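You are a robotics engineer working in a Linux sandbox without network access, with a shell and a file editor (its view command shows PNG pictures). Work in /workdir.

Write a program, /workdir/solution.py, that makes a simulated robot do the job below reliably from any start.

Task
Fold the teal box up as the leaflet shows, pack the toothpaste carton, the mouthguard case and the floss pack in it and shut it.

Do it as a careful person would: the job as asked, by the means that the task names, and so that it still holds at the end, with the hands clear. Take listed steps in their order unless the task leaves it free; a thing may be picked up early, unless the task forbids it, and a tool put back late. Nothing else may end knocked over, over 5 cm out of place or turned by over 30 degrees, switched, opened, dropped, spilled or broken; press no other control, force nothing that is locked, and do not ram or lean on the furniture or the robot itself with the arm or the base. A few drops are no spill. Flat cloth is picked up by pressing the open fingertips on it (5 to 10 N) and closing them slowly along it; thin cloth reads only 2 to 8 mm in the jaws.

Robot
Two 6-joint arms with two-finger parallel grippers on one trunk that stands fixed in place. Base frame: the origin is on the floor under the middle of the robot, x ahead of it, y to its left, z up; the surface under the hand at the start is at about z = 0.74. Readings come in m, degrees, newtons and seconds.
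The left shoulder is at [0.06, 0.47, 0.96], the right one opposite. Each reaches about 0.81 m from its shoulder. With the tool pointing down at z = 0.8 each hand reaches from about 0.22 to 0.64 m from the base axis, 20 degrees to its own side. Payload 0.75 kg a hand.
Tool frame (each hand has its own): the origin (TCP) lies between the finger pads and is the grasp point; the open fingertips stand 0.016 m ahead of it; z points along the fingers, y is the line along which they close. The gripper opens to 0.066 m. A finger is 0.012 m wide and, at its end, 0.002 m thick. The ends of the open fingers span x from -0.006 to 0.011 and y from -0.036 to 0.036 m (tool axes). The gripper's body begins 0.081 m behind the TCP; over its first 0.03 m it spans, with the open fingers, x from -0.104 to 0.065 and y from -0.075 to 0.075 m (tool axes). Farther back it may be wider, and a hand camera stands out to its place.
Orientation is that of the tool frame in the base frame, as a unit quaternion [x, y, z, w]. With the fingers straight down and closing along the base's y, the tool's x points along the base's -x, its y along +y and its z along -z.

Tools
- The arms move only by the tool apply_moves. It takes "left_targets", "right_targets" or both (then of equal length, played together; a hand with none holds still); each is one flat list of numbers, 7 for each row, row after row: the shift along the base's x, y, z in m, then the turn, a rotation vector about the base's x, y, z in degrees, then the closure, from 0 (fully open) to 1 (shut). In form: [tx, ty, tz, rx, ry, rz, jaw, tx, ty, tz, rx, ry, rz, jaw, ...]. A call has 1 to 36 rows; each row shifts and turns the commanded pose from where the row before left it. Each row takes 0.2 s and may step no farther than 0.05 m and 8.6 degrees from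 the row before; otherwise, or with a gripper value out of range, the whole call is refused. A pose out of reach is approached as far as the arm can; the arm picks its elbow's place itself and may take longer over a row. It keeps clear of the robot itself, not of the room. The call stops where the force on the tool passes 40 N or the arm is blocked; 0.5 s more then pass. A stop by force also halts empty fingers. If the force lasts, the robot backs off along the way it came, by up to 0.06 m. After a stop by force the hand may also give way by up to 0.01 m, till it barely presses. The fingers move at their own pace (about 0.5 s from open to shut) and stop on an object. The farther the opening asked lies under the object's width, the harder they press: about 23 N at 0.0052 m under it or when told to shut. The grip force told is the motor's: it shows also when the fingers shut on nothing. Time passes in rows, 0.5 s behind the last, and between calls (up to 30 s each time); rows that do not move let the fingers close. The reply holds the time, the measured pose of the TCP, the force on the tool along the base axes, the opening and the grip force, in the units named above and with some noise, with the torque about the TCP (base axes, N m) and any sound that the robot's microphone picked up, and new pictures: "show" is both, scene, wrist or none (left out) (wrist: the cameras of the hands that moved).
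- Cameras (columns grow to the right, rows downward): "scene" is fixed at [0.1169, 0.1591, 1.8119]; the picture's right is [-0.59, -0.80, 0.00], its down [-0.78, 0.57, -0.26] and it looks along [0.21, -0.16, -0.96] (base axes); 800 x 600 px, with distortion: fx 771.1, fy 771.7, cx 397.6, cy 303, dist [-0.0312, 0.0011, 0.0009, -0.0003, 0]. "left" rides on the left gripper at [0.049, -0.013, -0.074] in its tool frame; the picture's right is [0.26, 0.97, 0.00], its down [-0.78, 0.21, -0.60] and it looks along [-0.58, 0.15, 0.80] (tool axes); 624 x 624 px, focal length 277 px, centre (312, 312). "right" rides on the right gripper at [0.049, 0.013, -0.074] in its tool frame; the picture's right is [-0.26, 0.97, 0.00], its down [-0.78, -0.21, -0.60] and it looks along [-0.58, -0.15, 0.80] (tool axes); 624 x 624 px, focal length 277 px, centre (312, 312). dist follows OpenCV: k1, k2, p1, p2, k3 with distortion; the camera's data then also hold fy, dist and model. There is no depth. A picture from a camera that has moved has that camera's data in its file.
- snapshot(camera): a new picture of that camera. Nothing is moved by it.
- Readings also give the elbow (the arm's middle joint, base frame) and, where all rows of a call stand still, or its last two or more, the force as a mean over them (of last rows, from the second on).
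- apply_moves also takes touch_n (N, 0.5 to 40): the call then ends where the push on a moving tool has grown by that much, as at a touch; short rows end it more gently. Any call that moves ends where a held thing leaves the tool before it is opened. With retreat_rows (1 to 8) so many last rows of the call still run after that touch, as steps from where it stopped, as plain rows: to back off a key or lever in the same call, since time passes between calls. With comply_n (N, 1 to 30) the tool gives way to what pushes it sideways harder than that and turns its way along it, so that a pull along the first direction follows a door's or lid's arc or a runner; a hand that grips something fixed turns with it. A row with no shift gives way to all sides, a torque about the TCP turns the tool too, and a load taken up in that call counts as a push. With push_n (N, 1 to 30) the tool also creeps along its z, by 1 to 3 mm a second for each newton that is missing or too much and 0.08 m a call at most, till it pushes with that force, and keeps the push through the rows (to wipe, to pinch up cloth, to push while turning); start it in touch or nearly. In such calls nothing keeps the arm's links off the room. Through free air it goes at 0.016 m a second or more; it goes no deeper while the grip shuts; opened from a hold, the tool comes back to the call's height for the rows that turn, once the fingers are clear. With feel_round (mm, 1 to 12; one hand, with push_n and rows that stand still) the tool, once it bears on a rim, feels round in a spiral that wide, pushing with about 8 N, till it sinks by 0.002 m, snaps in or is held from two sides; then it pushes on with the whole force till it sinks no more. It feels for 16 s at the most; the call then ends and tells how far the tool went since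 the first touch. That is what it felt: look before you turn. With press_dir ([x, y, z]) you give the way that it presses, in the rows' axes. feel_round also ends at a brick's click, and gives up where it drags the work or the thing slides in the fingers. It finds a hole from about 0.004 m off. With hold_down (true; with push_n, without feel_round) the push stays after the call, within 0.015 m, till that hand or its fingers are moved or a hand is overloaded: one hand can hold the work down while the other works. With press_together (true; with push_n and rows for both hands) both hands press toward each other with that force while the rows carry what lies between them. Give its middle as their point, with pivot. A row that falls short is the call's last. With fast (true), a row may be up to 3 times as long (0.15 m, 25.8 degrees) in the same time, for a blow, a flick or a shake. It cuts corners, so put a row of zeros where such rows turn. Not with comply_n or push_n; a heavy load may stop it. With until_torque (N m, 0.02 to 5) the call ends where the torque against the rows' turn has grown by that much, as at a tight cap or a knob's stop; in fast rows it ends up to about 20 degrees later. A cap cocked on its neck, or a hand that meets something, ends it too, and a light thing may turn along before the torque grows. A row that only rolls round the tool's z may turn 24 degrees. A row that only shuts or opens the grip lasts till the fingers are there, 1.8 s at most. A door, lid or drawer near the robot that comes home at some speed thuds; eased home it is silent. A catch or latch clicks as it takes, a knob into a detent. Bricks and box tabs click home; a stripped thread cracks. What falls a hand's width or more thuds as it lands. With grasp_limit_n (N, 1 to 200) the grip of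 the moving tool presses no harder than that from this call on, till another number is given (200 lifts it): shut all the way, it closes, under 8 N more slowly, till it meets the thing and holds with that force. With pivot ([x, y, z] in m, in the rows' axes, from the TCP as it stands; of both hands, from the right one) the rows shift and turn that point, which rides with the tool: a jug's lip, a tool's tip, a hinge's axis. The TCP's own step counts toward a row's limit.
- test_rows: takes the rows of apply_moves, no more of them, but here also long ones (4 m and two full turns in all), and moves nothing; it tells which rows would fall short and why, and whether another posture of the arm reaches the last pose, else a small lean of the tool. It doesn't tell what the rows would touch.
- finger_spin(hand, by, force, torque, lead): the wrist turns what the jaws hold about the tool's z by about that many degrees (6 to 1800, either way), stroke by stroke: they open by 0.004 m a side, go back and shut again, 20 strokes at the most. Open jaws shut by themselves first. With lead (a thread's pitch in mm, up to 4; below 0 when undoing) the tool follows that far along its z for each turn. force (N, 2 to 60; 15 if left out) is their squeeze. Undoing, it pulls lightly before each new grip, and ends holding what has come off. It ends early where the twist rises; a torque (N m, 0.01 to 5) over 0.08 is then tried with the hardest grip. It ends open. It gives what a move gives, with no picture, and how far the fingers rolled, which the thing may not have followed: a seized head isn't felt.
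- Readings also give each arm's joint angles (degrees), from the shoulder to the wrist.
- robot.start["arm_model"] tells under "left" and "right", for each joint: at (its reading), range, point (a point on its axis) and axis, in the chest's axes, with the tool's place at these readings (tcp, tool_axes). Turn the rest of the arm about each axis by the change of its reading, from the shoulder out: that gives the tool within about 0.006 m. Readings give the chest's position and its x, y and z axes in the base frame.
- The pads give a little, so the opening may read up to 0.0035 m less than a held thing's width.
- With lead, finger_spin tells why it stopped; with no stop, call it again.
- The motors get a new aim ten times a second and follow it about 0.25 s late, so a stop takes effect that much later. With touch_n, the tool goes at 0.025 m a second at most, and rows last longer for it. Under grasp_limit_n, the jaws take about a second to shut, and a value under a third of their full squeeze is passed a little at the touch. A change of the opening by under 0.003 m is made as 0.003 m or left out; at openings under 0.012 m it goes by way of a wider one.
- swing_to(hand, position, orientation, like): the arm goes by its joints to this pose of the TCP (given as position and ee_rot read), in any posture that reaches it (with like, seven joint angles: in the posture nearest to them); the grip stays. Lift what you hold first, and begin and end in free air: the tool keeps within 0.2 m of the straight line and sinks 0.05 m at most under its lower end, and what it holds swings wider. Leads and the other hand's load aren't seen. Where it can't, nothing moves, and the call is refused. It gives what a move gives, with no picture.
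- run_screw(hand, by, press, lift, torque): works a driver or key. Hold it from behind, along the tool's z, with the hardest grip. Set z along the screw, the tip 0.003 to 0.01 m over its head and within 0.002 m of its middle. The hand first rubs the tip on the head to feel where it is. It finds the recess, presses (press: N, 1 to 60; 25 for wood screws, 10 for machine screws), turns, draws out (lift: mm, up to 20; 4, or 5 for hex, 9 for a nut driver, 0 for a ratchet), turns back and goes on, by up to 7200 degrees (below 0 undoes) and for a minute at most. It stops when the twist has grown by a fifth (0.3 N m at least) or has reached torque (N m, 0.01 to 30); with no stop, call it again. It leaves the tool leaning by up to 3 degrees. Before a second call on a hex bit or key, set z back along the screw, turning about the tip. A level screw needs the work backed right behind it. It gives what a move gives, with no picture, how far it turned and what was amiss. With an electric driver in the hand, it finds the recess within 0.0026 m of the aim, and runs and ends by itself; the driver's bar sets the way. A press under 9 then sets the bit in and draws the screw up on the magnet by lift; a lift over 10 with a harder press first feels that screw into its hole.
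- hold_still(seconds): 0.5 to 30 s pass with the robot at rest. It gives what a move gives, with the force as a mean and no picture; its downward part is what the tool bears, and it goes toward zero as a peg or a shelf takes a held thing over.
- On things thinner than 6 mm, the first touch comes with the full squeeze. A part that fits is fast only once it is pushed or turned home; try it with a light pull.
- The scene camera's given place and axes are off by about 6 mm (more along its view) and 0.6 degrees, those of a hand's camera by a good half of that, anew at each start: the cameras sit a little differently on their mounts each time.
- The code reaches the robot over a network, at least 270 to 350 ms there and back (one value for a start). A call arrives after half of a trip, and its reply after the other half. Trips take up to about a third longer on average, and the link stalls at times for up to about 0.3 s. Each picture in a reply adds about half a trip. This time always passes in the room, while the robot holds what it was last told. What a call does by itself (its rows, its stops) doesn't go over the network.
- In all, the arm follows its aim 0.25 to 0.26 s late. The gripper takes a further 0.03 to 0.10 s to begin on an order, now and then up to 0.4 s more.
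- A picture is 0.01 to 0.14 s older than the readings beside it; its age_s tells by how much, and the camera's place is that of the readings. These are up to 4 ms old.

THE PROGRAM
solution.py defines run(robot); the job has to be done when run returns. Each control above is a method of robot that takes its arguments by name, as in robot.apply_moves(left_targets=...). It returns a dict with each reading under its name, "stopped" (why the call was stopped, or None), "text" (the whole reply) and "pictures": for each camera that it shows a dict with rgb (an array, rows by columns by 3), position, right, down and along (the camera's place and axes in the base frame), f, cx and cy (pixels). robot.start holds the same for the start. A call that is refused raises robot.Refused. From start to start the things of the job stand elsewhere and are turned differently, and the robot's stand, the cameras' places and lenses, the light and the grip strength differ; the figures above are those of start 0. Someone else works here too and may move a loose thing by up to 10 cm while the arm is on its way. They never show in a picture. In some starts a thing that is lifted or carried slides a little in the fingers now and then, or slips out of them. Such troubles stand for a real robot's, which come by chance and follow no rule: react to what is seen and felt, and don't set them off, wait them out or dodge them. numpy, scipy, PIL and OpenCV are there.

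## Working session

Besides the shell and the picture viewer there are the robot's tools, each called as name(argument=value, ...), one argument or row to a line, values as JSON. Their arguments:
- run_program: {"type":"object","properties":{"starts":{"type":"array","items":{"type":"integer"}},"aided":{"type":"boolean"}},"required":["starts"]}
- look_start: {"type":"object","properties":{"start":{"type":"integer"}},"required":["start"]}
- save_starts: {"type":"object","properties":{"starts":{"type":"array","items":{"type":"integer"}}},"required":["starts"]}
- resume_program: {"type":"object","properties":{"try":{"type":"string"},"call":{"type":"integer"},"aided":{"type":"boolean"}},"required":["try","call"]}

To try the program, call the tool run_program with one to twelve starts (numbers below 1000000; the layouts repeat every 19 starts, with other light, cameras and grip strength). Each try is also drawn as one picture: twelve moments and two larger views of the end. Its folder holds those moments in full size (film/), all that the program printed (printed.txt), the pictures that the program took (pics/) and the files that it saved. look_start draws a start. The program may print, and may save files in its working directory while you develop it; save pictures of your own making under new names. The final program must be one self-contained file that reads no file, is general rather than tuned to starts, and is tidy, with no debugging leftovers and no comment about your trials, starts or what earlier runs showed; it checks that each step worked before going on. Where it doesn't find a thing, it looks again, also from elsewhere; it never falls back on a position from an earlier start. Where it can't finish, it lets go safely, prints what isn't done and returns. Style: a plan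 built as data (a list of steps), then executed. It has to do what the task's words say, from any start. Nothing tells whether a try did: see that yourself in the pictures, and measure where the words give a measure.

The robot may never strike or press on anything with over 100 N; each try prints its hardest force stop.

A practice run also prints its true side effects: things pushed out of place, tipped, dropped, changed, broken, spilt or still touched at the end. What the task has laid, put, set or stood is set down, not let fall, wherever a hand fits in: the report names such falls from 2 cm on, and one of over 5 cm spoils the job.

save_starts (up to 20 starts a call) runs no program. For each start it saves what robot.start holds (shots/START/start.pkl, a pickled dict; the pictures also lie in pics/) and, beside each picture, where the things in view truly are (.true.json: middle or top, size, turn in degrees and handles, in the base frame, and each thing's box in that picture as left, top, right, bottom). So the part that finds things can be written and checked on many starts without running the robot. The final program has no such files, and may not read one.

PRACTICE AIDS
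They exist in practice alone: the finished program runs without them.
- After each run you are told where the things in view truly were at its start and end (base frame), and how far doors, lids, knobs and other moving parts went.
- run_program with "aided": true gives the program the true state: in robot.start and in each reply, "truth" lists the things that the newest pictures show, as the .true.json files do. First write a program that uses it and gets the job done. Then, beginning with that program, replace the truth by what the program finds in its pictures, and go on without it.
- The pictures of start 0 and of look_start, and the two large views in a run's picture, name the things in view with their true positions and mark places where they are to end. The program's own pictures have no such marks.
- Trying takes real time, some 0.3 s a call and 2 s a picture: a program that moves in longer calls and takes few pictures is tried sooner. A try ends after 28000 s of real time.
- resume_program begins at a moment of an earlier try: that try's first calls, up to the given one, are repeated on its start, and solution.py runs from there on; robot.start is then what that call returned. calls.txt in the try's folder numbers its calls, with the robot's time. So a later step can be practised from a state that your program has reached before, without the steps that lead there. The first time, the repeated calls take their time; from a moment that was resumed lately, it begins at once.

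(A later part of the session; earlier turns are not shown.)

```bash
cd /workdir && cat src/e_steps.py
```

```text
# ---------------------------------------------------------------- the steps

def lean(x, y):
    """The fingers' direction when the hand leans by these angles toward X and toward Y."""
    return unit([-sin(x) / cos(x), -sin(y) / cos(y), -1])


def find_box(rig, turns=range(-45, 46, 3)):
    """Take a clear look at the box from above, searching the table if it isn't where it was."""
    rig.park(*HANDS)
    if rig.look("scene") < 0.7:
        rig.tracker.search(rig.seen, turns)
        if rig.tracker.update(rig.seen) < 0.6:
            raise Trouble("the box is not in sight")


def get_ready(rig):
    for hand in HANDS:
        picture = Picture(hand, rig.robot.start["pictures"][hand])
        rig.tracker.mount[hand] = fit_mount(picture, rig.arms[hand].width)[0]
    rig.park(*HANDS)
    rig.tracker.x[POSE] = 0.35, 0.15, 0
    rig.tracker.search(rig.picture("scene"), range(-180, 180, 3))
    find_box(rig)


ON_BLANK = {"left": ((0, 160), axes(lean(0, 10), EX)), "right": ((0, -155), axes(lean(0, -30), -EX))}
ON_TRAY = {"left": ((0, 190), axes(lean(0, 10), EY)), "right": ((0, 0), axes(lean(0, -12), EY))}


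def slide_box(rig, goal, spots):
    """Press a fingertip of each hand on the card and draw the box to its place."""
    for _ in range(4):
        miss = goal - rig.box().pose
        if np.hypot(*miss[:2]) < 0.012 and abs(miss[2]) < 4:
            return
        start, hands = rig.box(), HANDS
        if np.linalg.norm(start((*spots["right"][0], 0), DOWN).position[:2] - SHOULDER["right"][:2]) > 0.66:
            hands, miss = ("left",), np.array([min(miss[0], 0), 0.6 * miss[1], 0])

        def ways(part, height, press=0):
            spot = Spot(*(start.pose + part * miss))
            return {hand: spot((*spots[hand][0], height), spots[hand][1], 0, -press * EZ) for hand in hands}

        rig.travel(**ways(0, 65))
        rig.follow([ways(0, 12)], step=15)
        rig.press(**ways(0, 4, 6))
        rig.follow([ways(part, 4, 6) for part in np.linspace(0, 1, int(2 + np.abs(miss * [120, 120, 0.6]).max()))]
                   + [ways(1, 4), ways(1, 30)], step=15)
        rig.tracker.x[POSE] += miss
        rig.tracker.may_have_slid(15)
        find_box(rig)
    raise Trouble("the box does not slide to its place")


@dataclass
class Flap:
    """A panel that lies flat, and how to take it: at a point of its crease, from which it reaches outward."""
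    name: str
    hand: str
    point: tuple
    outward: tuple
    width: float
    closing: int
    heel: float = 13


def rest_after(angle):
    """The angle to which a crease springs back."""
    return max(0, 0.63 * (angle - 10))


class Folder:
    """A hand astride a crease: its inner fingertip pins the card down, its outer one works the panel."""

    def __init__(self, rig, flap):
        self.rig, self.flap, self.arm = rig, flap, rig.arms[flap.hand]
        self.outward, self.point = np.array([*flap.outward, 0.0]), np.array([*flap.point, 0.0])
        self.wide, self.rest = min(OPEN, flap.width + flap.heel), rig.tracker.angle(flap.name)
        self.home = rig.box().pose

    def way(self, behind, tilt, gap, press=0, up=0, opening=None):
        """The inner fingertip so far behind the crease, and the outer one a gap from it, raised by the tilt."""
        across = cos(tilt) * self.outward + sin(tilt) * EZ
        tool = axes(sin(tilt) * self.outward - cos(tilt) * EZ, self.flap.closing * across)
        heel = self.point - (behind + 2.5) * self.outward + (max(3, -gap * sin(tilt)) + up) * EZ
        return self.rig.box()(heel + (2.5 + gap / 2) * across, tool, opening or gap, -press * EZ)

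    def go(self, *ways, **manner):
        self.rig.move(**{self.flap.hand: ways}, pressing=True, **manner)

    def anchor(self, behind):
        """Correct the box's place by the inner fingertip, which is known to be so far behind the crease."""
        box, here = self.rig.box(), self.arm.here()
        heel = here.position - self.flap.closing * here.rotation[:, 1] * (self.arm.width / 2 + 2.5) / 1000
        miss = (box.local(heel) - self.point) @ self.outward + behind + 2.5
        self.rig.tracker.x[:2] += (box.frame[:3, :3] @ self.outward)[:2] * miss / 1000

    def draw_home(self, behind, tilt, gap):
        """Undo the blank's creep by drawing it back under the inner fingertip."""
        creep = self.rig.box().pose[:2] - self.home[:2]
        if np.hypot(*creep) > 0.01:
            self.go(self.way(behind, tilt, gap, 8))
            self.rig.tracker.x[:2] -= creep
            self.go(self.way(behind - 2, tilt, gap, 8), self.way(behind, tilt, gap, 8), step=6)

    def sight(self):
        """Come down over the panel and look at it on the way."""
        hand = self.flap.hand
        self.rig.travel(**{hand: self.way(8, -5, self.wide, up=105)})
        self.rig.look(hand)
        self.rig.move(**{hand: [self.way(8, -5, self.wide, up=25 + self.flap.width * sin(self.rest))]}, step=20)
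        if self.rig.look(hand) < 0.6:
            raise Trouble(f"the {self.flap.name} is not in sight")

    def let_go(self, behind, tilt):
        """Open up, see where the card has slid to, and stand astride the panel again."""
        gap = min(OPEN, self.arm.width + 3)
        self.rig.grip(self.flap.hand, gap)
        self.go(self.way(behind, tilt, gap, up=6), self.way(behind, tilt, max(gap, 45), up=6), step=12)
        self.rig.tracker.expect(self.flap.name, self.rest, 12)
        self.rig.tracker.may_have_slid(12)
        self.rig.look("scene")
        self.go(self.way(4, tilt, OPEN, up=6), self.way(4, 0, OPEN, up=6), step=12)
        note(self.rig, f"rest {self.rest:.0f}")

    def stroke(self, top):
        """Pinch the panel by its edge and tip it up for as long as the pinch holds."""
        start, wide, length = self.rest, self.wide, self.flap.width * cos(self.rest)
        behind, low, level = wide - length, -np.degrees(5.5 / wide), -np.degrees(2.1 / wide)
        self.go(self.way(behind - 5, low, OPEN, up=5), self.way(behind - 5, low, wide, up=3), self.way(behind - 5, low, wide),
                self.way(behind - 5, low, wide, 4), self.way(behind + 4, low, wide, 4), step=6)
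        self.anchor(behind)
        self.go(self.way(behind + 2, level, wide, 4))
        self.draw_home(behind + 2, level, wide)
        pin, pinch = (20, 12) if start < 2 else (17, 8)
        self.go(self.way(behind + 2, level, wide, pin))
        self.rig.grip(self.flap.hand, length - 10, pinch)
        gap = self.arm.width + 1.5
        behind = gap - length
        self.anchor(behind)
        line = f"w {self.arm.width:.1f}"
        for tilt in (t for t in (2, 8, 11, 14, 17, 24, 33, 42) if t <= top):
            self.go(self.way(behind + 5 + tilt / 8, tilt, gap, pin - tilt / 12, opening=length - 10), degrees=1.5 if tilt < 20 else 3)
            line += f" {tilt}:{self.arm.width:.0f}/{self.arm.squeeze:.0f}"
            if self.arm.squeeze < 2.5:
                break
            self.rest = max(self.rest, rest_after(start + 1.2 * tilt + 2 - 0.7 * (gap - self.arm.width - 3)))
        note(self.rig, line)
        self.let_go(behind + 5 + tilt / 8 + (self.arm.width - gap) / 2, tilt)

    def raise_edge(self, enough, top):
        """Stroke the panel until a stroke has begun from a high enough angle."""
        for _ in range(6):
            start = self.rest
            self.stroke(top)
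            if start >= enough:
                return
        raise Trouble(f"the {self.flap.name} does not lift")

    def sweep(self, behind, path):
        """Pin the card and lead the outer finger along a path of tilts and gaps."""
        self.rig.tracker.expect(self.flap.name, 75, 15)
        self.go(self.way(behind, 3, OPEN, up=4), step=12)
        self.rig.press(**{self.flap.hand: self.way(behind, 3, OPEN, 8)})
        self.draw_home(behind, 3, OPEN)
        for tilt, gap in path:
            self.go(self.way(behind, tilt, gap, 15, opening=self.arm.opening), degrees=5)
            if gap != self.arm.opening:
                self.rig.grip(self.flap.hand, gap, 14)
            if self.arm.width > max(gap + 8, 30):
                raise Trouble(f"the fingers jam on the {self.flap.name}")
            note(self.rig, f"sweep {tilt},{gap}:{self.arm.width:.0f}/{self.arm.squeeze:.0f}")
        self.rig.wait(1)
        gap = self.arm.width + 3
        self.rig.grip(self.flap.hand, gap)
        self.go(self.way(behind, tilt, gap, 10), self.way(behind, tilt / 2, 40, 10), self.way(behind, 0, OPEN, 6),
                self.way(behind, 0, OPEN, up=5), step=8)
        self.arm.settle()
        self.rig.tracker.may_have_slid(15)


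def measure(rig, name, low=0, high=120):
    """The angle of a crease as the scene camera sees it."""
    find_box(rig)
    angles = np.arange(low, high + 1, 2.0)
    scores = rig.tracker.scan(rig.seen, name, angles)
    angle = np.median(angles[scores > scores.max() - 3])
    rig.tracker.expect(name, angle, 3)
    note(rig, f"measured {name} {angle}")
    return angle


def fold_up(rig, flap, goal, behind=None):
    """Raise a flat panel and bend it so far over that it rests at the goal."""
    if rig.tracker.doubt(flap.name) > 8 and measure(rig, flap.name) < 55:
        rig.tracker.expect(flap.name, 10, 12)
    folder = Folder(rig, flap)
    if folder.rest >= goal:
        return
    folder.sight()
    if folder.rest < 55:
        folder.raise_edge(18, 42)
        folder.sweep(8, [(0, OPEN), (0, 44), (0, 26), (0, 7), (46 if behind else 18, 7)])
    if behind:
        rig.look("scene")
        folder.sweep(behind, [(15, OPEN), (20, 45), (35, 30), (42, 18), (42, 5)])
    for ear in (name for name in NAMES if PANELS[name][0] == flap.name):
        rig.tracker.expect(ear, -5, 5)
    if measure(rig, flap.name) < goal:
        rig.tracker.expect(flap.name, rig.tracker.angle(flap.name), 10)
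        raise Trouble(f"the {flap.name} does not stand up")


FAR_SIDE = Flap("far side", "left", (86.5, 35), (1, 0), 53, 1)
NEAR_SIDE = Flap("near side", "left", (-86.5, 35), (-1, 0), 53, -1)


def hold_down(rig, hand, point, tool, press=10):
    """Pin the card with shut fingers until let_up."""
    box = rig.box()
    rig.travel(**{hand: box((*point, 70), tool, 0)})
    rig.look(hand)
    box = rig.box()
    rig.move(step=15, **{hand: [box((*point, 12), tool, 0)]})
    rig.press(**{hand: box((*point, 4), tool, 0, -press * EZ)})


def let_up(rig, hand):
    here = rig.arms[hand].here()
    rig.move(step=15, **{hand: [here, Way(here.position + 0.03 * EZ, here.rotation)]})


def turn_ear(rig, hand, name, goal):
    """Take the ear between the fingers from above and turn it about its crease."""
    tracker, index = rig.tracker, NAMES.index(name)
    sx, sy = np.sign(PANELS[name][3][0])

    def way(angle, up=0, opening=None):
        x = tracker.x.copy()
        x[2 + index], x[2 + PARENT[index]] = angle, np.interp(angle, (50, 110), (81, 88))
        frame = tracker.frames(x)[index]
        tool = frame[:3, :3] @ axes(-sx * EX, -sy * EZ)
        return Way(apply(frame, np.array([sx * 120, sy * 120, 0]) / 1000) + up * EZ / 1000, tool, opening)

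    start = max(0, tracker.angle(name))
    rig.travel(**{hand: way(start, 90, 50)})
    rig.look(hand)
    rig.move(**{hand: [way(start, 31)]})
    if rig.look(hand) < 0.6:
        raise Trouble(f"the {name} is not in sight")
    rig.move(step=15, pressing=True, **{hand: [way(start, 31, 36), way(start)]})
    tracker.expect(name, 88, 12)
    rig.grip(hand, 0, 20)
    if not 1.2 < rig.arms[hand].width < 6:
        raise Trouble(f"the {name} is not between the fingers")
    rig.move(step=12, pressing=True, **{hand: [way(angle) for angle in np.linspace(start, goal, 20)]})
    rig.wait(2)
    rig.move(step=12, pressing=True, **{hand: [way(angle) for angle in np.linspace(goal, 90, 8)]})
    rig.grip(hand, 24)
    rig.move(step=20, **{hand: [way(90, 45)]})
    note(rig, "let go")
    tracker.expect(PANELS[name][0], 84, 4)
    tracker.may_have_slid(5)


def fold_ears(rig, end):
    hand, holder, point = ("right", "left", (0, 200)) if end == "front" else ("left", "right", (0, -165))
    names = [f"{side} {end} ear" for side in ("far", "near")]
    for attempt in range(3):
        for name in names:
            if rig.tracker.doubt(name) > 8:
                measure(rig, name, -10, 130)
        todo = [name for name in names if rig.tracker.angle(name) < 76]
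        if not todo:
            return
        hold_down(rig, holder, point, axes(lean(0, 20 * np.sign(point[1])), EY))
        for name in todo:
            turn_ear(rig, hand, name, 168)
        let_up(rig, holder)
    raise Trouble(f"the {end} ears do not stay in")


INNER_WALL = Flap("inner wall", "right", (0, -136.4), (0, -1), 50.3, -1, heel=11)


def lift_inner_wall(rig):
    folder = Folder(rig, INNER_WALL)
    folder.sight()
    folder.raise_edge(20, 42)
    rig.park("right")


def astride_front(rig, y, z, gap, slant):
    """The right hand at the front wall, its inner fingertip at y and z."""
    across = np.array([0, cos(slant), sin(slant)])
    return rig.box()(np.array([ROLL_X, y, z]) - across * gap / 2, axes(lean(0, -slant), across), gap)


def roll_front_wall(rig):
    hold_down(rig, "left", (0, 42), axes(lean(0, 40), EY), 14)
    rig.travel(right=astride_front(rig, -205, 60, 0, 45))
    rig.look("right")
    rig.move(step=12, right=[astride_front(rig, -205, 7, 0, 45)])
    arm = rig.arms["right"]
    rig.grip("right", 0, 15)
    for place in ROLL:
        way = astride_front(rig, *place)
        rig.lead("right", way, 6)
        note(rig, f"{place} w={arm.width:.0f}/{arm.squeeze:.0f} lag={(1000*(way.position-arm.here().position)[1:]).round()} P={arm.push[1:].round()} F={arm.force.round()}")
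    rig.move(step=15, left=[rig.arms["left"].here(), rig.box()((0, 100, 75), axes(lean(0, 40), EY))])
    rig.grip("right", 0)
    note(rig, f"squeezed w={arm.width:.1f} f={arm.squeeze}")
    rig.grip("right", 12)
    for name, angle in (("front wall", 90), ("wall top", 57), ("inner wall", 120), ("near side", 88), ("far side", 88),
                        ("near front ear", 90), ("far front ear", 90)):
        rig.tracker.expect(name, angle, 2)
    rig.tracker.may_have_slid(5)


def click_tabs(rig):
    """Press on the top of the rolled wall while the right hand lines its tabs up with their slots."""
    def way(z, press=0, y=-70.5):
        return rig.box()((-62, y, z), axes(lean(-20, 15), EX), 0, -press * EZ)

    clicks = rig.clicks
    rig.travel(left=way(120, y=30))
    for z in (110, 78):
        rig.move(step=20, left=[way(z)])
        rig.look("left")
    rig.move(step=6, left=[way(64)])
    rig.press(left=way(59, 6))
    for squeeze, press in ((10, 19), (16, 22), (6, 22)):
        rig.grip("right", 0, squeeze)
        rig.move(pressing=True, left=[way(56, press)])
        rig.grip("right", 12)
        rig.move(pressing=True, left=[way(55, 24)])
        rig.wait(1)
        rig.move(pressing=True, left=[way(57, 6)])
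        note(rig, "pressed")
        if rig.clicks > clicks:
            break
    let_up(rig, "left")
    rig.move(left=[way(120, y=30)])
    rig.grip("right", 50)
    rig.move(step=20, right=[astride_front(rig, -48, 75, 50, 0)])
    if rig.clicks == clicks:
        raise Trouble("the tabs do not click in")
    for name in NAMES[1:3] + ["near front ear", "far front ear", "front wall", "wall top", "inner wall"]:
        rig.tracker.expect(name, 90, 0.7)
    rig.tracker.may_have_slid(8)
    find_box(rig)


FLAP = Flap("flap", "left", (0, 273.1), (0, 1), 45.5, 1)
FAR_WING = Flap("far wing", "left", (82.2, 198), (1, 0), 45.2, 1)
NEAR_WING = Flap("near wing", "left", (-82.2, 198), (-1, 0), 45.2, -1)


def on_lid(rig, name, point, back, lid, flap=55):
    """Where a point of the lid, a wing or the flap is in the box's axes at these angles of their creases."""
    x = rig.tracker.x.copy()
    x[[2 + NAMES.index(crease) for crease in ("back wall", "lid", "flap")]] = back, lid, flap
    return rig.box().local(apply(rig.tracker.frames(x)[NAMES.index(name)], np.divide(point, 1000)))


def raise_back_wall(rig):
    """Lift the lid by a wing until the back wall stands."""
    def way(back, lid, up=0, opening=None):
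        point = on_lid(rig, "near wing", (-110, 189, 0), back, lid)
        return rig.box()(point + up * EZ, axes(lean(0, 8 - 0.46 * (back + lid)), -EX), opening)

    hold_down(rig, "right", (50, 5), axes(lean(0, -20), EY))
    rig.travel(left=way(0, 0, 75, 40))
    rig.look("left")
    rig.move(step=20, left=[way(0, 0, 32)])
    rig.look("left")
    rig.move(step=15, pressing=True, left=[way(0, 0)])
    rig.grip("left", 0, 12)
    if not 1.2 < rig.arms["left"].width < 6:
        raise Trouble("the wing is not between the fingers")
    for angles in ((15, 3), (35, 6), (55, 6), (68, 6), (78, 5), (60, 4), (42, 2)):
        rig.move(step=15, pressing=True, left=[way(*angles)], options={"show": "both"})
        note(rig, f"{angles} w={rig.arms['left'].width:.1f}")
    rig.grip("left", 24)
    note(rig, "opened")
    here = rig.arms["left"].here()
    rig.move(step=20, left=[Way(here.position - 0.06 * here.rotation[:, 2], here.rotation)])
    let_up(rig, "right")
    rig.tracker.expect("back wall", 38, 12)
    rig.tracker.expect("lid", 0, 12)
    rig.tracker.expect("back wall", measure(rig, "back wall", 0, 70), 9)


def shut_lid(rig):
    left = rig.arms["left"]

    def on_top(back, lid, reach, slant, press=0):
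        point = on_lid(rig, "lid", (0, 129.6 + reach, -2), back, lid)
        return rig.box()(point, axes(lean(0, slant), EY), 0, -press * EZ)

    def astride(lid, gap, slant, push=0):
        across = np.array([0, -cos(slant), sin(slant)])
        point = on_lid(rig, "lid", (0, 129.6 + 45, -1.5), 90, lid) - across * gap / 2
        return rig.box()(point, axes(lean(0, slant), EY), gap, -push * EY)

    def pin(z, press=0, y=-72):
        return rig.box()((0, y, z + 1.8), axes(lean(0, -47), EY), 0, -press * EZ)

    def tuck(lid, flap):
        return rig.box()(on_lid(rig, "flap", (0, 273.1 + 29, -3.5), 90, lid, flap), axes(lean(0, -45), EY), 0)

    def push(**ways):
        rig.move(step=10, degrees=5, pressing=True, options={"show": "both"}, **{hand: [way] for hand, way in ways.items()})
        lags = [(way.position - rig.arms[hand].here().position) * 1000 for hand, way in ways.items()]
        note(rig, f"lag={np.round(lags).tolist()}")
        if np.linalg.norm(lags, axis=1).max() > 16:
            raise Trouble("the lid jams")

    rig.travel(right=pin(100))
    rig.look("right")
    rig.move(step=15, right=[pin(64)])
    rig.press(right=pin(56, 12))
    start = on_top(20, 0, 122, 52)
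    rig.travel(left=Way(start.position + [0, 0.07, 0.02], start.rotation, 0))
    rig.move(left=[start])
    for place in ((45, 8, 122, 52), (62, 18, 122, 50), (75, 16, 70, 50), (85, 16, 35, 50), (93, 20, 30, 48), (93, 32, 35, 45),
                  (93, 45, 42, 42), (92, 54, 45, 35)):
        push(left=on_top(*place))
    for place in ((55, 63, 34), (55, 63, 47), (55, 55, 47, 3)):
        push(left=astride(*place))
    rig.move(pressing=True, right=[pin(55, 22)])
    rig.wait(1)
    note(rig, "wall")
    backstop = rig.box().local(left.here().position)[1]
    rig.move(step=15, right=[pin(56), pin(64, y=-80), pin(90, y=-130), pin(150, y=-130), tuck(55, 10)], options={"show": "both"})
    for lid, flap in ((55, 45), (57, 65), (60, 82), (63, 95), (66, 102), (69, 104), (73, 104), (77, 104)):
        rig.tracker.x[:2] += rig.box().frame[:2, 1] * (rig.box().local(left.here().position)[1] - backstop) / 1000
        push(right=tuck(lid, flap))
    push(left=astride(77, 52, 30))
    rig.move(step=10, right=[pin(72, y=-90), pin(110, y=-110)], options={"show": "both"})
    note(rig, "away")
    for place in ((90, 68, 125, -30), (89, 84, 125, -25), (89, 91, 125, -20), (89, 92, 125, -20, 8)):
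        push(right=on_top(*place))
    here = left.here()
    rig.move(step=15, left=[Way(here.position + [0, 0.03, 0.04], here.rotation)])
    let_up(rig, "right")
    for _ in range(4):
        rig.picture("right")
        note(rig, "up")
        rig.wait(10)
    rig.park(*HANDS)
    rig.look("scene")
    note(rig, "end")


ROLL_X = 50
ROLL = [(-174, 8, 0, 45), (-160, 22, 0, 45), (-148, 45, 0, 45), (-125, 68, 0, 45), (-100, 80, 0, 45), (-100, 80, 48, 45),
        (-72, 82, 48, 45), (-47, 76, 48, 45), (-35, 58, 48, 25), (-30, 42, 49, 8), (-31, 32, 47, 0), (-37, 22, 41, 0), (-46, 14, 32, 0), (-58, 14, 20, 0)]


def back_off(rig):
    """Take the load off the hands, loosen their hold and draw them back."""
    for hand, arm in rig.arms.items():
        here = arm.here()
        if here.position[2] < TABLE + 0.11:
            try:
                rig.move(**{hand: [here]})
                rig.grip(hand, min(OPEN, arm.width + 8) if arm.width > 1.5 else 0)
                rig.move(step=12, **{hand: [Way(here.position - 0.07 * here.rotation[:, 2], here.rotation)]})
            except Trouble:
                arm.settle()
    rig.tracker.may_have_slid(15)
```

```bash
cd /workdir && cat src/c_track.py src/c_work.py
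```

```text
# ---------------------------------------------------------------- seeing

class Picture:
    def __init__(self, camera, data):
        self.camera, self.data, self.rgb = camera, data, data["rgb"]
        self.focal = np.array([data["f"], data.get("fy", data["f"])])
        self.centre = np.array([data["cx"], data["cy"]]) - 0.5
        given = np.column_stack([data["right"], data["down"], data["along"]])
        self.frame = placed(Rotation.from_matrix(given).as_matrix(), data["position"])
        smooth = cv2.GaussianBlur(self.rgb.astype(np.float32), (0, 0), 0.7)
        r, g, b = np.moveaxis(smooth, 2, 0)
        self.brightness = smooth.max(2)
        self.chroma = (g + b) / 2 - r
        strength = (np.minimum(g, b) - r) / (g + r + 20)
        self.teal = (np.clip((strength - 0.08) / 0.1, 0, 1) * (b < 1.3 * g) * (g < 1.5 * b)).astype(np.float32)
        dark = ((self.brightness < 62) & (self.teal < 0.5)).astype(np.uint8)
        dark = cv2.dilate(cv2.morphologyEx(dark, cv2.MORPH_OPEN, np.ones((7, 7))), np.ones((7, 7)))
        self.clear = 1 - dark.astype(np.float32)

    def project(self, frame, points):
        local = (points - frame[:3, 3]) @ frame[:3, :3]
        x, y = np.moveaxis(local[..., :2] / np.maximum(local[..., 2:], 1e-3), -1, 0)
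        k1, k2, p1, p2, k3 = self.data.get("dist", np.zeros(5))
        r = np.minimum(x * x + y * y, 2)
        gain = 1 + r * (k1 + r * (k2 + r * k3))
        bent = [x * gain + 2 * p1 * x * y + p2 * (r + 2 * x * x), y * gain + p1 * (r + 2 * y * y) + 2 * p2 * x * y]
        return np.stack(bent, -1) * self.focal + self.centre


def sample(image, pixels, order=1):
    return map_coordinates(image, np.moveaxis(pixels[..., ::-1], -1, 0), order=order)


def profiles(pixels, normals, span):
    """Offsets up to span, and the pixels along each normal in half steps, 3 px farther both ways."""
    steps = np.arange(-span - 3, span + 3.01, 0.5)
    return steps[6:-6], pixels[:, None] + normals[:, None] * steps[:, None]


def best_offsets(offsets, strength):
    """Where each row of edge strengths peaks, to a fraction of a pixel, and how high."""
    row = np.arange(len(strength))
    peak = np.argmax(strength * np.exp(-0.5 * (offsets / offsets[-1]) ** 2), 1)
    before, at, after = (strength[row, np.clip(peak + k, 0, len(offsets) - 1)] for k in (-1, 0, 1))
    return offsets[peak] + 0.5 * np.clip((before - after) / (2 * (before - 2 * at + after) - 1e-6), -0.5, 0.5), at


def fit_mount(picture, width):
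    """The hand camera's frame in the tool, found from the outline of the fingers."""
    points, along = [], []
    for s in (1, -1):
        for back in np.arange(2, 30, 1.5):
            points += [[8.72 + 0.207 * back, s * (width / 2 + 2.5 + 0.414 * back), 16 - back],
                       [-0.96 - 0.35 * back, s * (width / 2 + 0.094 * back), 16 - back]]
            along += [[0.207 * s, 0.414, -s], [0.35 * s, -0.094, s]]
        for x in np.linspace(0.5, 7.3, 10):
            points.append([x, s * width / 2, 16])
            along.append([s, 0, 0])
    points, along = np.array(points) / 1000, np.array(along)
    prior, change = np.repeat([0.003, 0.3], 3), np.zeros(6)

    def seen(at, change):
        return picture.project(nudged(MOUNT[picture.camera], change), at)

    for span in (24, 16, 10, 5, 3):
        pixels = seen(points, change)
        normals = unit(seen(points + along * 1e-4, change) - pixels)[:, ::-1] * [1, -1]
        offsets, line = profiles(pixels, normals, span)
        grey = sample(picture.brightness, line)
        found, strength = best_offsets(offsets, np.where(grey[:, :-12] < 70, grey[:, 8:-4] - grey[:, 4:-8], 0))
        edges = pixels + normals * found[:, None]
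        for _ in range(4):
            miss = np.sum((seen(points, change) - edges) * normals, 1)
            slope = np.column_stack([np.sum((seen(points, change + step) - edges) * normals, 1) - miss
                                     for step in np.diag(prior) / 100]) * 100
            weight = (strength > 15) / (1 + (5 * miss / span) ** 2)
            change -= prior * np.linalg.solve(slope.T @ (slope * weight[:, None]) + np.eye(6),
                                              slope.T @ (weight * miss) + change / prior)
    return nudged(MOUNT[picture.camera], change), np.mean((strength > 15) & (np.abs(miss) < 0.7))


POSE, ANGLES, SCENE = slice(0, 3), slice(3, 17), slice(35, 41)
JOINTS = {"left": slice(17, 23), "right": slice(26, 32)}
SHIFT = {"left": slice(23, 26), "right": slice(32, 35)}
HAND_BALLS = [((0, 0, -0.14), 0.06), ((-0.095, 0, -0.115), 0.05), ((0.045, 0, -0.09), 0.04),
              ((0, 0.045, -0.09), 0.045), ((0, -0.045, -0.09), 0.045), ((0, 0, -0.035), 0.03)]
JOINT_DOUBT = np.array([1.0, 1.5, 1.5, 2.0, 2.0, 2.0])


class Tracker:
    """A Kalman filter over the box's pose and creases and the errors of both arms and the scene camera."""

    def __init__(self):
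        arm = [*JOINT_DOUBT, 0.003, 0.003, 0.003]
        self.x = np.zeros(41)
        self.cov = np.diag(np.r_[0.02, 0.02, 5, np.full(14, 0.5), arm, arm, np.repeat([0.006, 0.6], 3)] ** 2)
        self.joints, self.width, self.mount = {}, dict.fromkeys(HANDS, OPEN), dict(MOUNT)
        self.random = np.random.default_rng(0)

    def angle(self, name):
        return self.x[2 + NAMES.index(name)]

    def doubt(self, name):
        i = 2 + NAMES.index(name)
        return np.sqrt(self.cov[i, i])

    def expect(self, name, angle, doubt):
        i = 2 + NAMES.index(name)
        self.cov[i], self.cov[:, i] = 0, 0
        self.x[i], self.cov[i, i] = angle, doubt ** 2

    def may_have_slid(self, millimetres):
        self.cov[POSE, POSE] += np.diag([millimetres / 1000, millimetres / 1000, millimetres / 3]) ** 2

    def arm_moved(self, hand, joints):
        travel = np.abs(joints - self.joints.get(hand, joints))
        self.cov[JOINTS[hand], JOINTS[hand]] += np.diag(0.005 * travel)
        self.cov[SHIFT[hand], SHIFT[hand]] += np.eye(3) * 1e-8 * travel.sum()
        self.joints[hand] = joints

    def frames(self, x=None):
        x = self.x if x is None else x
        return panel_frames(x[POSE], x[ANGLES])

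    def tool(self, hand, joints=None, x=None):
        """The tool's true frame at these joint readings."""
        x = self.x if x is None else x
        tool = forward(hand, (self.joints[hand] if joints is None else joints) + x[JOINTS[hand]])[0]
        return placed(tool[:3, :3], tool[:3, 3] + x[SHIFT[hand]])

    def camera(self, picture, x=None):
        x = self.x if x is None else x
        if picture.camera == "scene":
            return nudged(picture.frame, x[SCENE])
        return self.tool(picture.camera, x=x) @ self.mount[picture.camera]

    def hidden(self, picture, eye, points):
        """Which points the robot's own arms or base plate hide."""
        rays = points - eye
        hidden = (picture.camera == "scene") & (eye[0] + rays[:, 0] * (0.84 - eye[2]) / rays[:, 2] < 0.185)
        for hand in HANDS:
            links = forward(hand, self.joints[hand] + self.x[JOINTS[hand]])[2][[0, 2, 3]]
            balls = [(c, 0.055) for a, b in zip(links, links[1:]) for c in np.linspace(a, b, 8)]
            balls += [(apply(self.tool(hand), c), radius) for c, radius in HAND_BALLS]
            if hand == picture.camera:
                knuckles = [(0.017, side * (self.width[hand] / 2000 + 0.014), -0.043) for side in (1, -1)]
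                balls = [(c, 0.017) for c in apply(self.tool(hand), knuckles)]
            for centre, radius in balls:
                nearest = np.clip(rays @ (centre - eye) / np.sum(rays * rays, 1), 0, 1)
                hidden |= np.linalg.norm(eye + rays * nearest[:, None] - centre, axis=1) < radius
        return hidden

    def edges(self, picture, x, probe=1.5, ignore=()):
        """The rim points at which teal should end: panel, point, pixel, outward normal and m per pixel."""
        frames, camera = self.frames(x), self.camera(picture, x)
        eye = camera[:3, 3]
        points = np.einsum("nij,nj->ni", frames[RIM_PANEL, :3, :3], RIM_POINT) + frames[RIM_PANEL, :3, 3]
        along = np.einsum("nij,nj->ni", frames[RIM_PANEL, :3, :3], RIM_ALONG)
        pixels, depth = picture.project(camera, points), (points - eye) @ camera[:3, 2]
        keep = np.flatnonzero((depth > 0.02) & (sample(picture.clear, pixels) > 0.5) & ~np.isin(RIM_PANEL, ignore))
        keep = keep[~self.hidden(picture, eye, points[keep])]
        keep = keep[cast_rays(frames, eye, points[keep])[0] > 1 - 0.0005 / depth[keep]]
        points, pixels, along = points[keep], pixels[keep], along[keep]
        tangents = picture.project(camera, points + along * 1e-4) - pixels
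        normals = unit(tangents)[:, ::-1] * [1, -1]
        across = unit(np.cross(along, points - eye))
        rate = np.sum((picture.project(camera, points + across * 1e-4) - pixels) * normals, 1) / 1e-4
        across /= np.where(np.abs(rate) < 1, 1, rate)[:, None]
        ahead, behind = (cast_rays(frames, eye, points + s * probe * across)[1] for s in (1, -1))
        out = np.where(behind, 1, -1)[:, None]
        lit = np.cross(along, frames[RIM_PANEL[keep], :3, 2])[:, 2] > 0.3
        beyond, within = (cast_rays(frames, eye, points + px * out * across)[1] for px in (2.5 * probe, -4))
        use = (ahead != behind) & within & (lit | ~beyond)
        return RIM_PANEL[keep][use], points[use], pixels[use], (normals * out)[use], (across * out)[use]

    def slopes(self, picture, x, panels, points, across):
        """How many pixels each edge point moves outward for a change of each state."""
        frames, pull = self.frames(x), across / np.sum(across * across, 1, keepdims=True)

        def about(axis, pivot):
            return np.radians(np.sum(pull * np.cross(axis, points - pivot), 1))

        slopes = np.zeros((len(points), 41))
        slopes[:, POSE] = np.column_stack([pull[:, :2], about(EZ, frames[0, :3, 3])])
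        for i in range(1, len(NAMES)):
            slopes[:, 2 + i] = CARRIED_BY[panels, i] * about(frames[i, :3, :3] @ CREASE_AXIS[i],
                                                            apply(frames[i], CREASE_POINT[i]))
        hand = picture.camera
        if hand == "scene":
            eye = self.camera(picture, x)[:3, 3]
            slopes[:, SCENE] = -np.column_stack([pull, *(about(axis, eye) for axis in np.eye(3))])
        else:
            _, joint_axes, pivots = forward(hand, self.joints[hand] + x[JOINTS[hand]])
            slopes[:, JOINTS[hand]] = -np.column_stack(list(map(about, joint_axes, pivots + x[SHIFT[hand]])))
            slopes[:, SHIFT[hand]] = -pull
        return slopes

    @staticmethod
    def find_edges(picture, pixels, normals, span):
        """How far outward of each pixel the teal ends, and whether it does so within span."""
        offsets, line = profiles(pixels, normals, span)
        chroma, teal, clear = (sample(image, line) for image in (picture.chroma, picture.teal, picture.clear))
        faded = (teal[:, 9:-3] < 0.5) | (np.minimum(chroma[:, 7:-5], chroma[:, 9:-3]) < 0.55 * chroma[:, 2:-10])
        ends = (teal[:, 2:-10] > 0.7) & faded & (clear[:, 8:-4] > 0.9)
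        found, strength = best_offsets(offsets, (chroma[:, 4:-8] - chroma[:, 8:-4]) * ends)
        return found, strength > 6

    def align_roughly(self, picture, x, ignore):
        """A random search within the present doubt for the state that covers the teal best."""
        root = np.linalg.cholesky(self.cov + 1e-12 * np.eye(41))
        mean, spread = np.linalg.solve(root, x - self.x), np.eye(41) * 1.3
        for blur in (10, 6, 3):
            x = self.x + root @ mean
            panels, points, pixels, normals, across = (a[::2] for a in self.edges(picture, x, 4, ignore))
            if len(panels) < 10:
                break
            slopes = self.slopes(picture, x, panels, points, across) @ root
            basis = np.linalg.svd(slopes, full_matrices=False)[2][:8]
            cover = cv2.GaussianBlur((picture.teal - 0.5) * picture.clear, (0, 0), blur / 2)
            step, doubt = np.zeros(len(basis)), basis @ spread @ basis.T
            for _ in range(4):
                trials = np.vstack([step, self.random.multivariate_normal(step, doubt, 400)])
                moved = pixels + (trials @ (slopes @ basis.T).T)[..., None] * normals
                score = (sample(cover, moved - blur * normals, 0) - sample(cover, moved + blur * normals, 0)).sum(1)
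                best = trials[np.argsort(np.sum((mean + trials @ basis) ** 2, 1) - 2 * score)[:30]]
                step, doubt = best.mean(0), np.cov(best.T) + 0.15 * doubt
            mean, spread = mean + step @ basis, spread * 0.3
        return self.x + root @ mean

    def align(self, picture, x, spans, ignore=()):
        """Fit the edges; returns the state and its covariance."""
        cov = self.cov
        for span in spans:
            panels, points, pixels, normals, across = self.edges(picture, x, ignore=ignore)
            found, ok = self.find_edges(picture, pixels, normals, span)
            slopes = self.slopes(picture, x, panels, points, across)
            wanted = found + slopes @ (x - self.x)
            for _ in range(4):
                miss = wanted - slopes @ (x - self.x)
                weight = ok / (1 + (4 * miss / span) ** 2) / (1.5 + span / 4) ** 2
                cov = np.linalg.solve(np.eye(41) + self.cov @ slopes.T @ (slopes * weight[:, None]), self.cov)
                x = self.x + cov @ slopes.T @ (weight * wanted)
        return x, (cov + cov.T) / 2

    def agreement(self, picture, x, span=2):
        """For each panel, how many of its edge points were found and how many were expected."""
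        panels, _, pixels, normals, _ = self.edges(picture, x)
        ok = self.find_edges(picture, pixels, normals, span)[1]
        return np.bincount(panels, ok, len(NAMES)), np.bincount(panels, minlength=len(NAMES))

    def scan(self, picture, name, angles):
        """How well the picture agrees with each of these angles of a crease."""
        x, scores = self.x.copy(), []
        for x[2 + NAMES.index(name)] in angles:
            found, expected = self.agreement(picture, x)
            scores.append(np.sum(found - 0.5 * expected))
        return np.array(scores)

    def search(self, picture, turns):
        """Look for the box all over the table, turned by any of these angles from its last known yaw."""
        camera, cell = self.camera(picture), 0.004
        eye, pose = camera[:3, 3], self.x[POSE].copy()
        grid = np.stack(np.meshgrid(np.arange(-0.3, 1.1, cell), np.arange(-0.9, 0.9, cell)), -1)
        ground = np.concatenate([grid, np.full_like(grid[..., :1], TABLE)], -1)
        view = sample((picture.teal - 0.5) * picture.clear, picture.project(camera, ground))
        view[self.hidden(picture, eye, ground.reshape(-1, 3)).reshape(view.shape)] = 0
        shape = np.zeros((181, 181), np.uint8)
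        for frame, name in zip(self.frames(), NAMES):
            rays = apply(frame, [(x / 1000, y / 1000, 0) for x, y in PANELS[name][3]]) - eye
            shadow = eye[:2] + rays[:, :2] * (TABLE - eye[2]) / rays[:, 2:]
            cv2.fillConvexPoly(shape, np.int32(np.round((shadow - pose[:2]) / cell + 90)), 1)
        pattern = 2 * shape.astype(np.float32) - cv2.dilate(shape, np.ones((11, 11)))
        matches = []
        for angle in turns:
            turned = cv2.warpAffine(pattern, cv2.getRotationMatrix2D((90, 90), -float(angle), 1), (181, 181))
            _, score, _, (column, row) = cv2.minMaxLoc(cv2.matchTemplate(view, turned, cv2.TM_CCORR))
            matches.append((score, *grid[row + 90, column + 90], wrap(pose[2] + angle)))
        self.x[POSE] = max(matches)[1:]
        self.cov[POSE], self.cov[:, POSE] = 0, 0
        self.may_have_slid(10)

    def update(self, picture):
        """Take a picture in. Returns the share of the expected edges that it shows; a poor fit is dropped.

        Panels whose angle is in much doubt are left out."""
        unsure = [i for i in range(1, len(NAMES)) if self.doubt(NAMES[i]) > 8]
        ignore = CARRIED_BY[:, unsure].any(1)
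        x = self.align_roughly(picture, self.x, np.flatnonzero(ignore))
        x, cov = self.align(picture, x, (10, 6, 4, 3, 2), np.flatnonzero(ignore))
        found, expected = (counts[~ignore].sum() for counts in self.agreement(picture, x))
        share = found / max(expected, 40)
        if share >= 0.6:
            self.x, self.cov = x, cov
        return share


def cuboid(xs, ys, zs):
    return np.array([(x, y, z) for x in xs for y in ys for z in zs]) / 1000


@dataclass
class Thing:
    """Something to pack: its size (mm), its hue, and its place in the box (X, Y and turn)."""
    name: str
    size: tuple
    hue: float
    place: tuple
    labelled: bool = True

    def outlines(self):
        """Points in its own axes whose hulls are its surroundings, its body, its colour and its white label."""
        x, y, z = np.multiply(self.size, (0.5, 0.5, 1))
        around = cuboid((-x - 6, x + 6), (-y - 6, y + 6), (0, z))
        if self.labelled:
            return [around, cuboid((-x, x), (-y, y), (0, z)), cuboid((-x, x), (-y, y), (0.45 * z, z)),
                    cuboid((-x, x), (-y, -0.08 * y), (z,))]
        circle = np.column_stack([cos(np.arange(0, 360, 15)), sin(np.arange(0, 360, 15))])
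        ring = np.sign(circle) * np.abs(circle) ** 0.6 * (x, y)
        body = np.array([(*(scale * point), level * z) for point in ring
                         for scale, level in ((0.9, 0.1), (1, 0.35), (1, 0.65), (0.85, 0.95))]) / 1000
        return [around, body, body]

    def footprint(self, pose):
        return apply(Spot(*pose).frame, self.outlines()[1])


TOOTHPASTE = Thing("toothpaste carton", (118, 34, 27), 358, (0, 42, 0))
MOUTHGUARD = Thing("mouthguard case", (70, 56, 25), 26, (24, -16, 90), labelled=False)
FLOSS = Thing("floss pack", (50, 46, 20), 132, (-42, -13, 0))


class Finder:
    """Fits a thing's outline and colours to a picture."""

    def __init__(self, picture, camera, thing):
        self.picture, self.camera, self.thing, self.outlines = picture, camera, thing, thing.outlines()
        hue, self.saturation, self.value = cv2.split(cv2.cvtColor(picture.rgb.astype(np.float32), cv2.COLOR_RGB2HSV))
        near = np.abs(wrap(hue - thing.hue)) < (24 if thing is FLOSS else 13)
        self.colour = (near & (self.saturation > 0.36) & (self.value > 35)).astype(np.uint8)

    def blobs(self):
        """The middles of the coloured patches of a fitting size, as points over the table."""
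        patches = cv2.morphologyEx(self.colour, cv2.MORPH_CLOSE, np.ones((5, 5)))
        _, _, stats, middles = cv2.connectedComponentsWithStats(patches)
        for area, middle in zip(stats[1:, 4], middles[1:]):
            ray = self.camera[:3, :3] @ [*(middle - self.picture.centre) / self.picture.focal, 1]
            depth = (TABLE + self.thing.size[2] / 1000 - self.camera[2, 3]) / min(ray[2], -1e-3)
            x, y, _ = self.camera[:3, 3] + depth * ray
            share = area * (1000 * depth / self.picture.focal[0]) ** 2 / np.prod(self.thing.size[:2])
            if 0.12 < share < 3 and 0.12 < x < 0.68 and -0.65 < y < 0.3:
                yield x, y

    def fit(self, seeds):
        """The best pose near the seeds, and the share of the thing's colour that shows there."""
        nearby = cuboid(*[np.array([-1, 1]) * (self.thing.size[0] / 2 + 30)] * 2, (0, 30))
        corners = self.picture.project(self.camera, apply(Spot(*seeds[0]).frame, nearby))
        low, high = np.clip([corners.min(0), corners.max(0)], 0, self.colour.shape[::-1]).astype(int)
        if min(high - low) < 12:
            return np.array(seeds[0]), 0
        zoom = 200 / max(high - low)
        colour, saturation, value, clear = (
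            cv2.resize(image[low[1]:high[1], low[0]:high[0]].astype(np.float32), None, fx=zoom, fy=zoom)
            for image in (self.colour, self.saturation, self.value, np.maximum(self.picture.clear, self.colour)))
        ground = np.median(value[clear >= np.median(clear)])
        white = np.clip((value / ground - 1.05) / 0.25, -0.3, 0.7) * (saturation < 0.3)
        gains = np.array([0 * colour, -0.5 * colour, 0.7 * colour, colour - 0.3, white - colour]) * clear

        def drawn(pose):
            canvas = np.zeros(colour.shape, np.uint8)
            for label, points in enumerate(self.outlines, 1):
                pixels = (self.picture.project(self.camera, apply(Spot(*pose).frame, points)) - low + 0.5) * zoom - 0.5
                cv2.fillConvexPoly(canvas, cv2.convexHull(np.int32(16 * pixels)), label, shift=4)
            return canvas

        def score(pose):
            return np.take_along_axis(gains, drawn(pose)[None], 0).sum()

        def climb(pose, sizes):
            best = score(pose), tuple(pose)
            for size in sizes:
                last = None
                while best != last:
                    last = best
                    for step in size * np.vstack([np.diag([0.001, 0.001, 2]), -np.diag([0.001, 0.001, 2])]):
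                        if (gain := score(best[1] + step)) > best[0]:
                            best = gain, tuple(best[1] + step)
            return best

        rough = sorted(climb(seed, (6,)) for seed in seeds)[-3:]
        pose = np.array(max(climb(pose, (3, 1.5, 0.7, 0.35)) for _, pose in rough)[1])
        canvas = drawn(pose)
        painted, hidden = colour[canvas == 3], 1 - clear[canvas == 3]
        stray = colour[canvas == 1].sum()
        return pose, (painted.sum() - stray) / max(1, len(painted) - 0.5 * hidden.sum())

    def find(self, known=None):
        """The thing's pose (x, y, yaw), or None if it doesn't show."""
        if known is not None:
            pose, share = self.fit([known])
            if share > 0.5:
                return pose
        turns = range(0, 360 if self.thing.labelled else 180, 20)
        fits = [self.fit([(x, y, yaw) for yaw in turns]) for x, y in self.blobs()]
        pose, share = max(fits, key=lambda fit: fit[1], default=(None, 0))
        return pose if share > 0.4 else None
```

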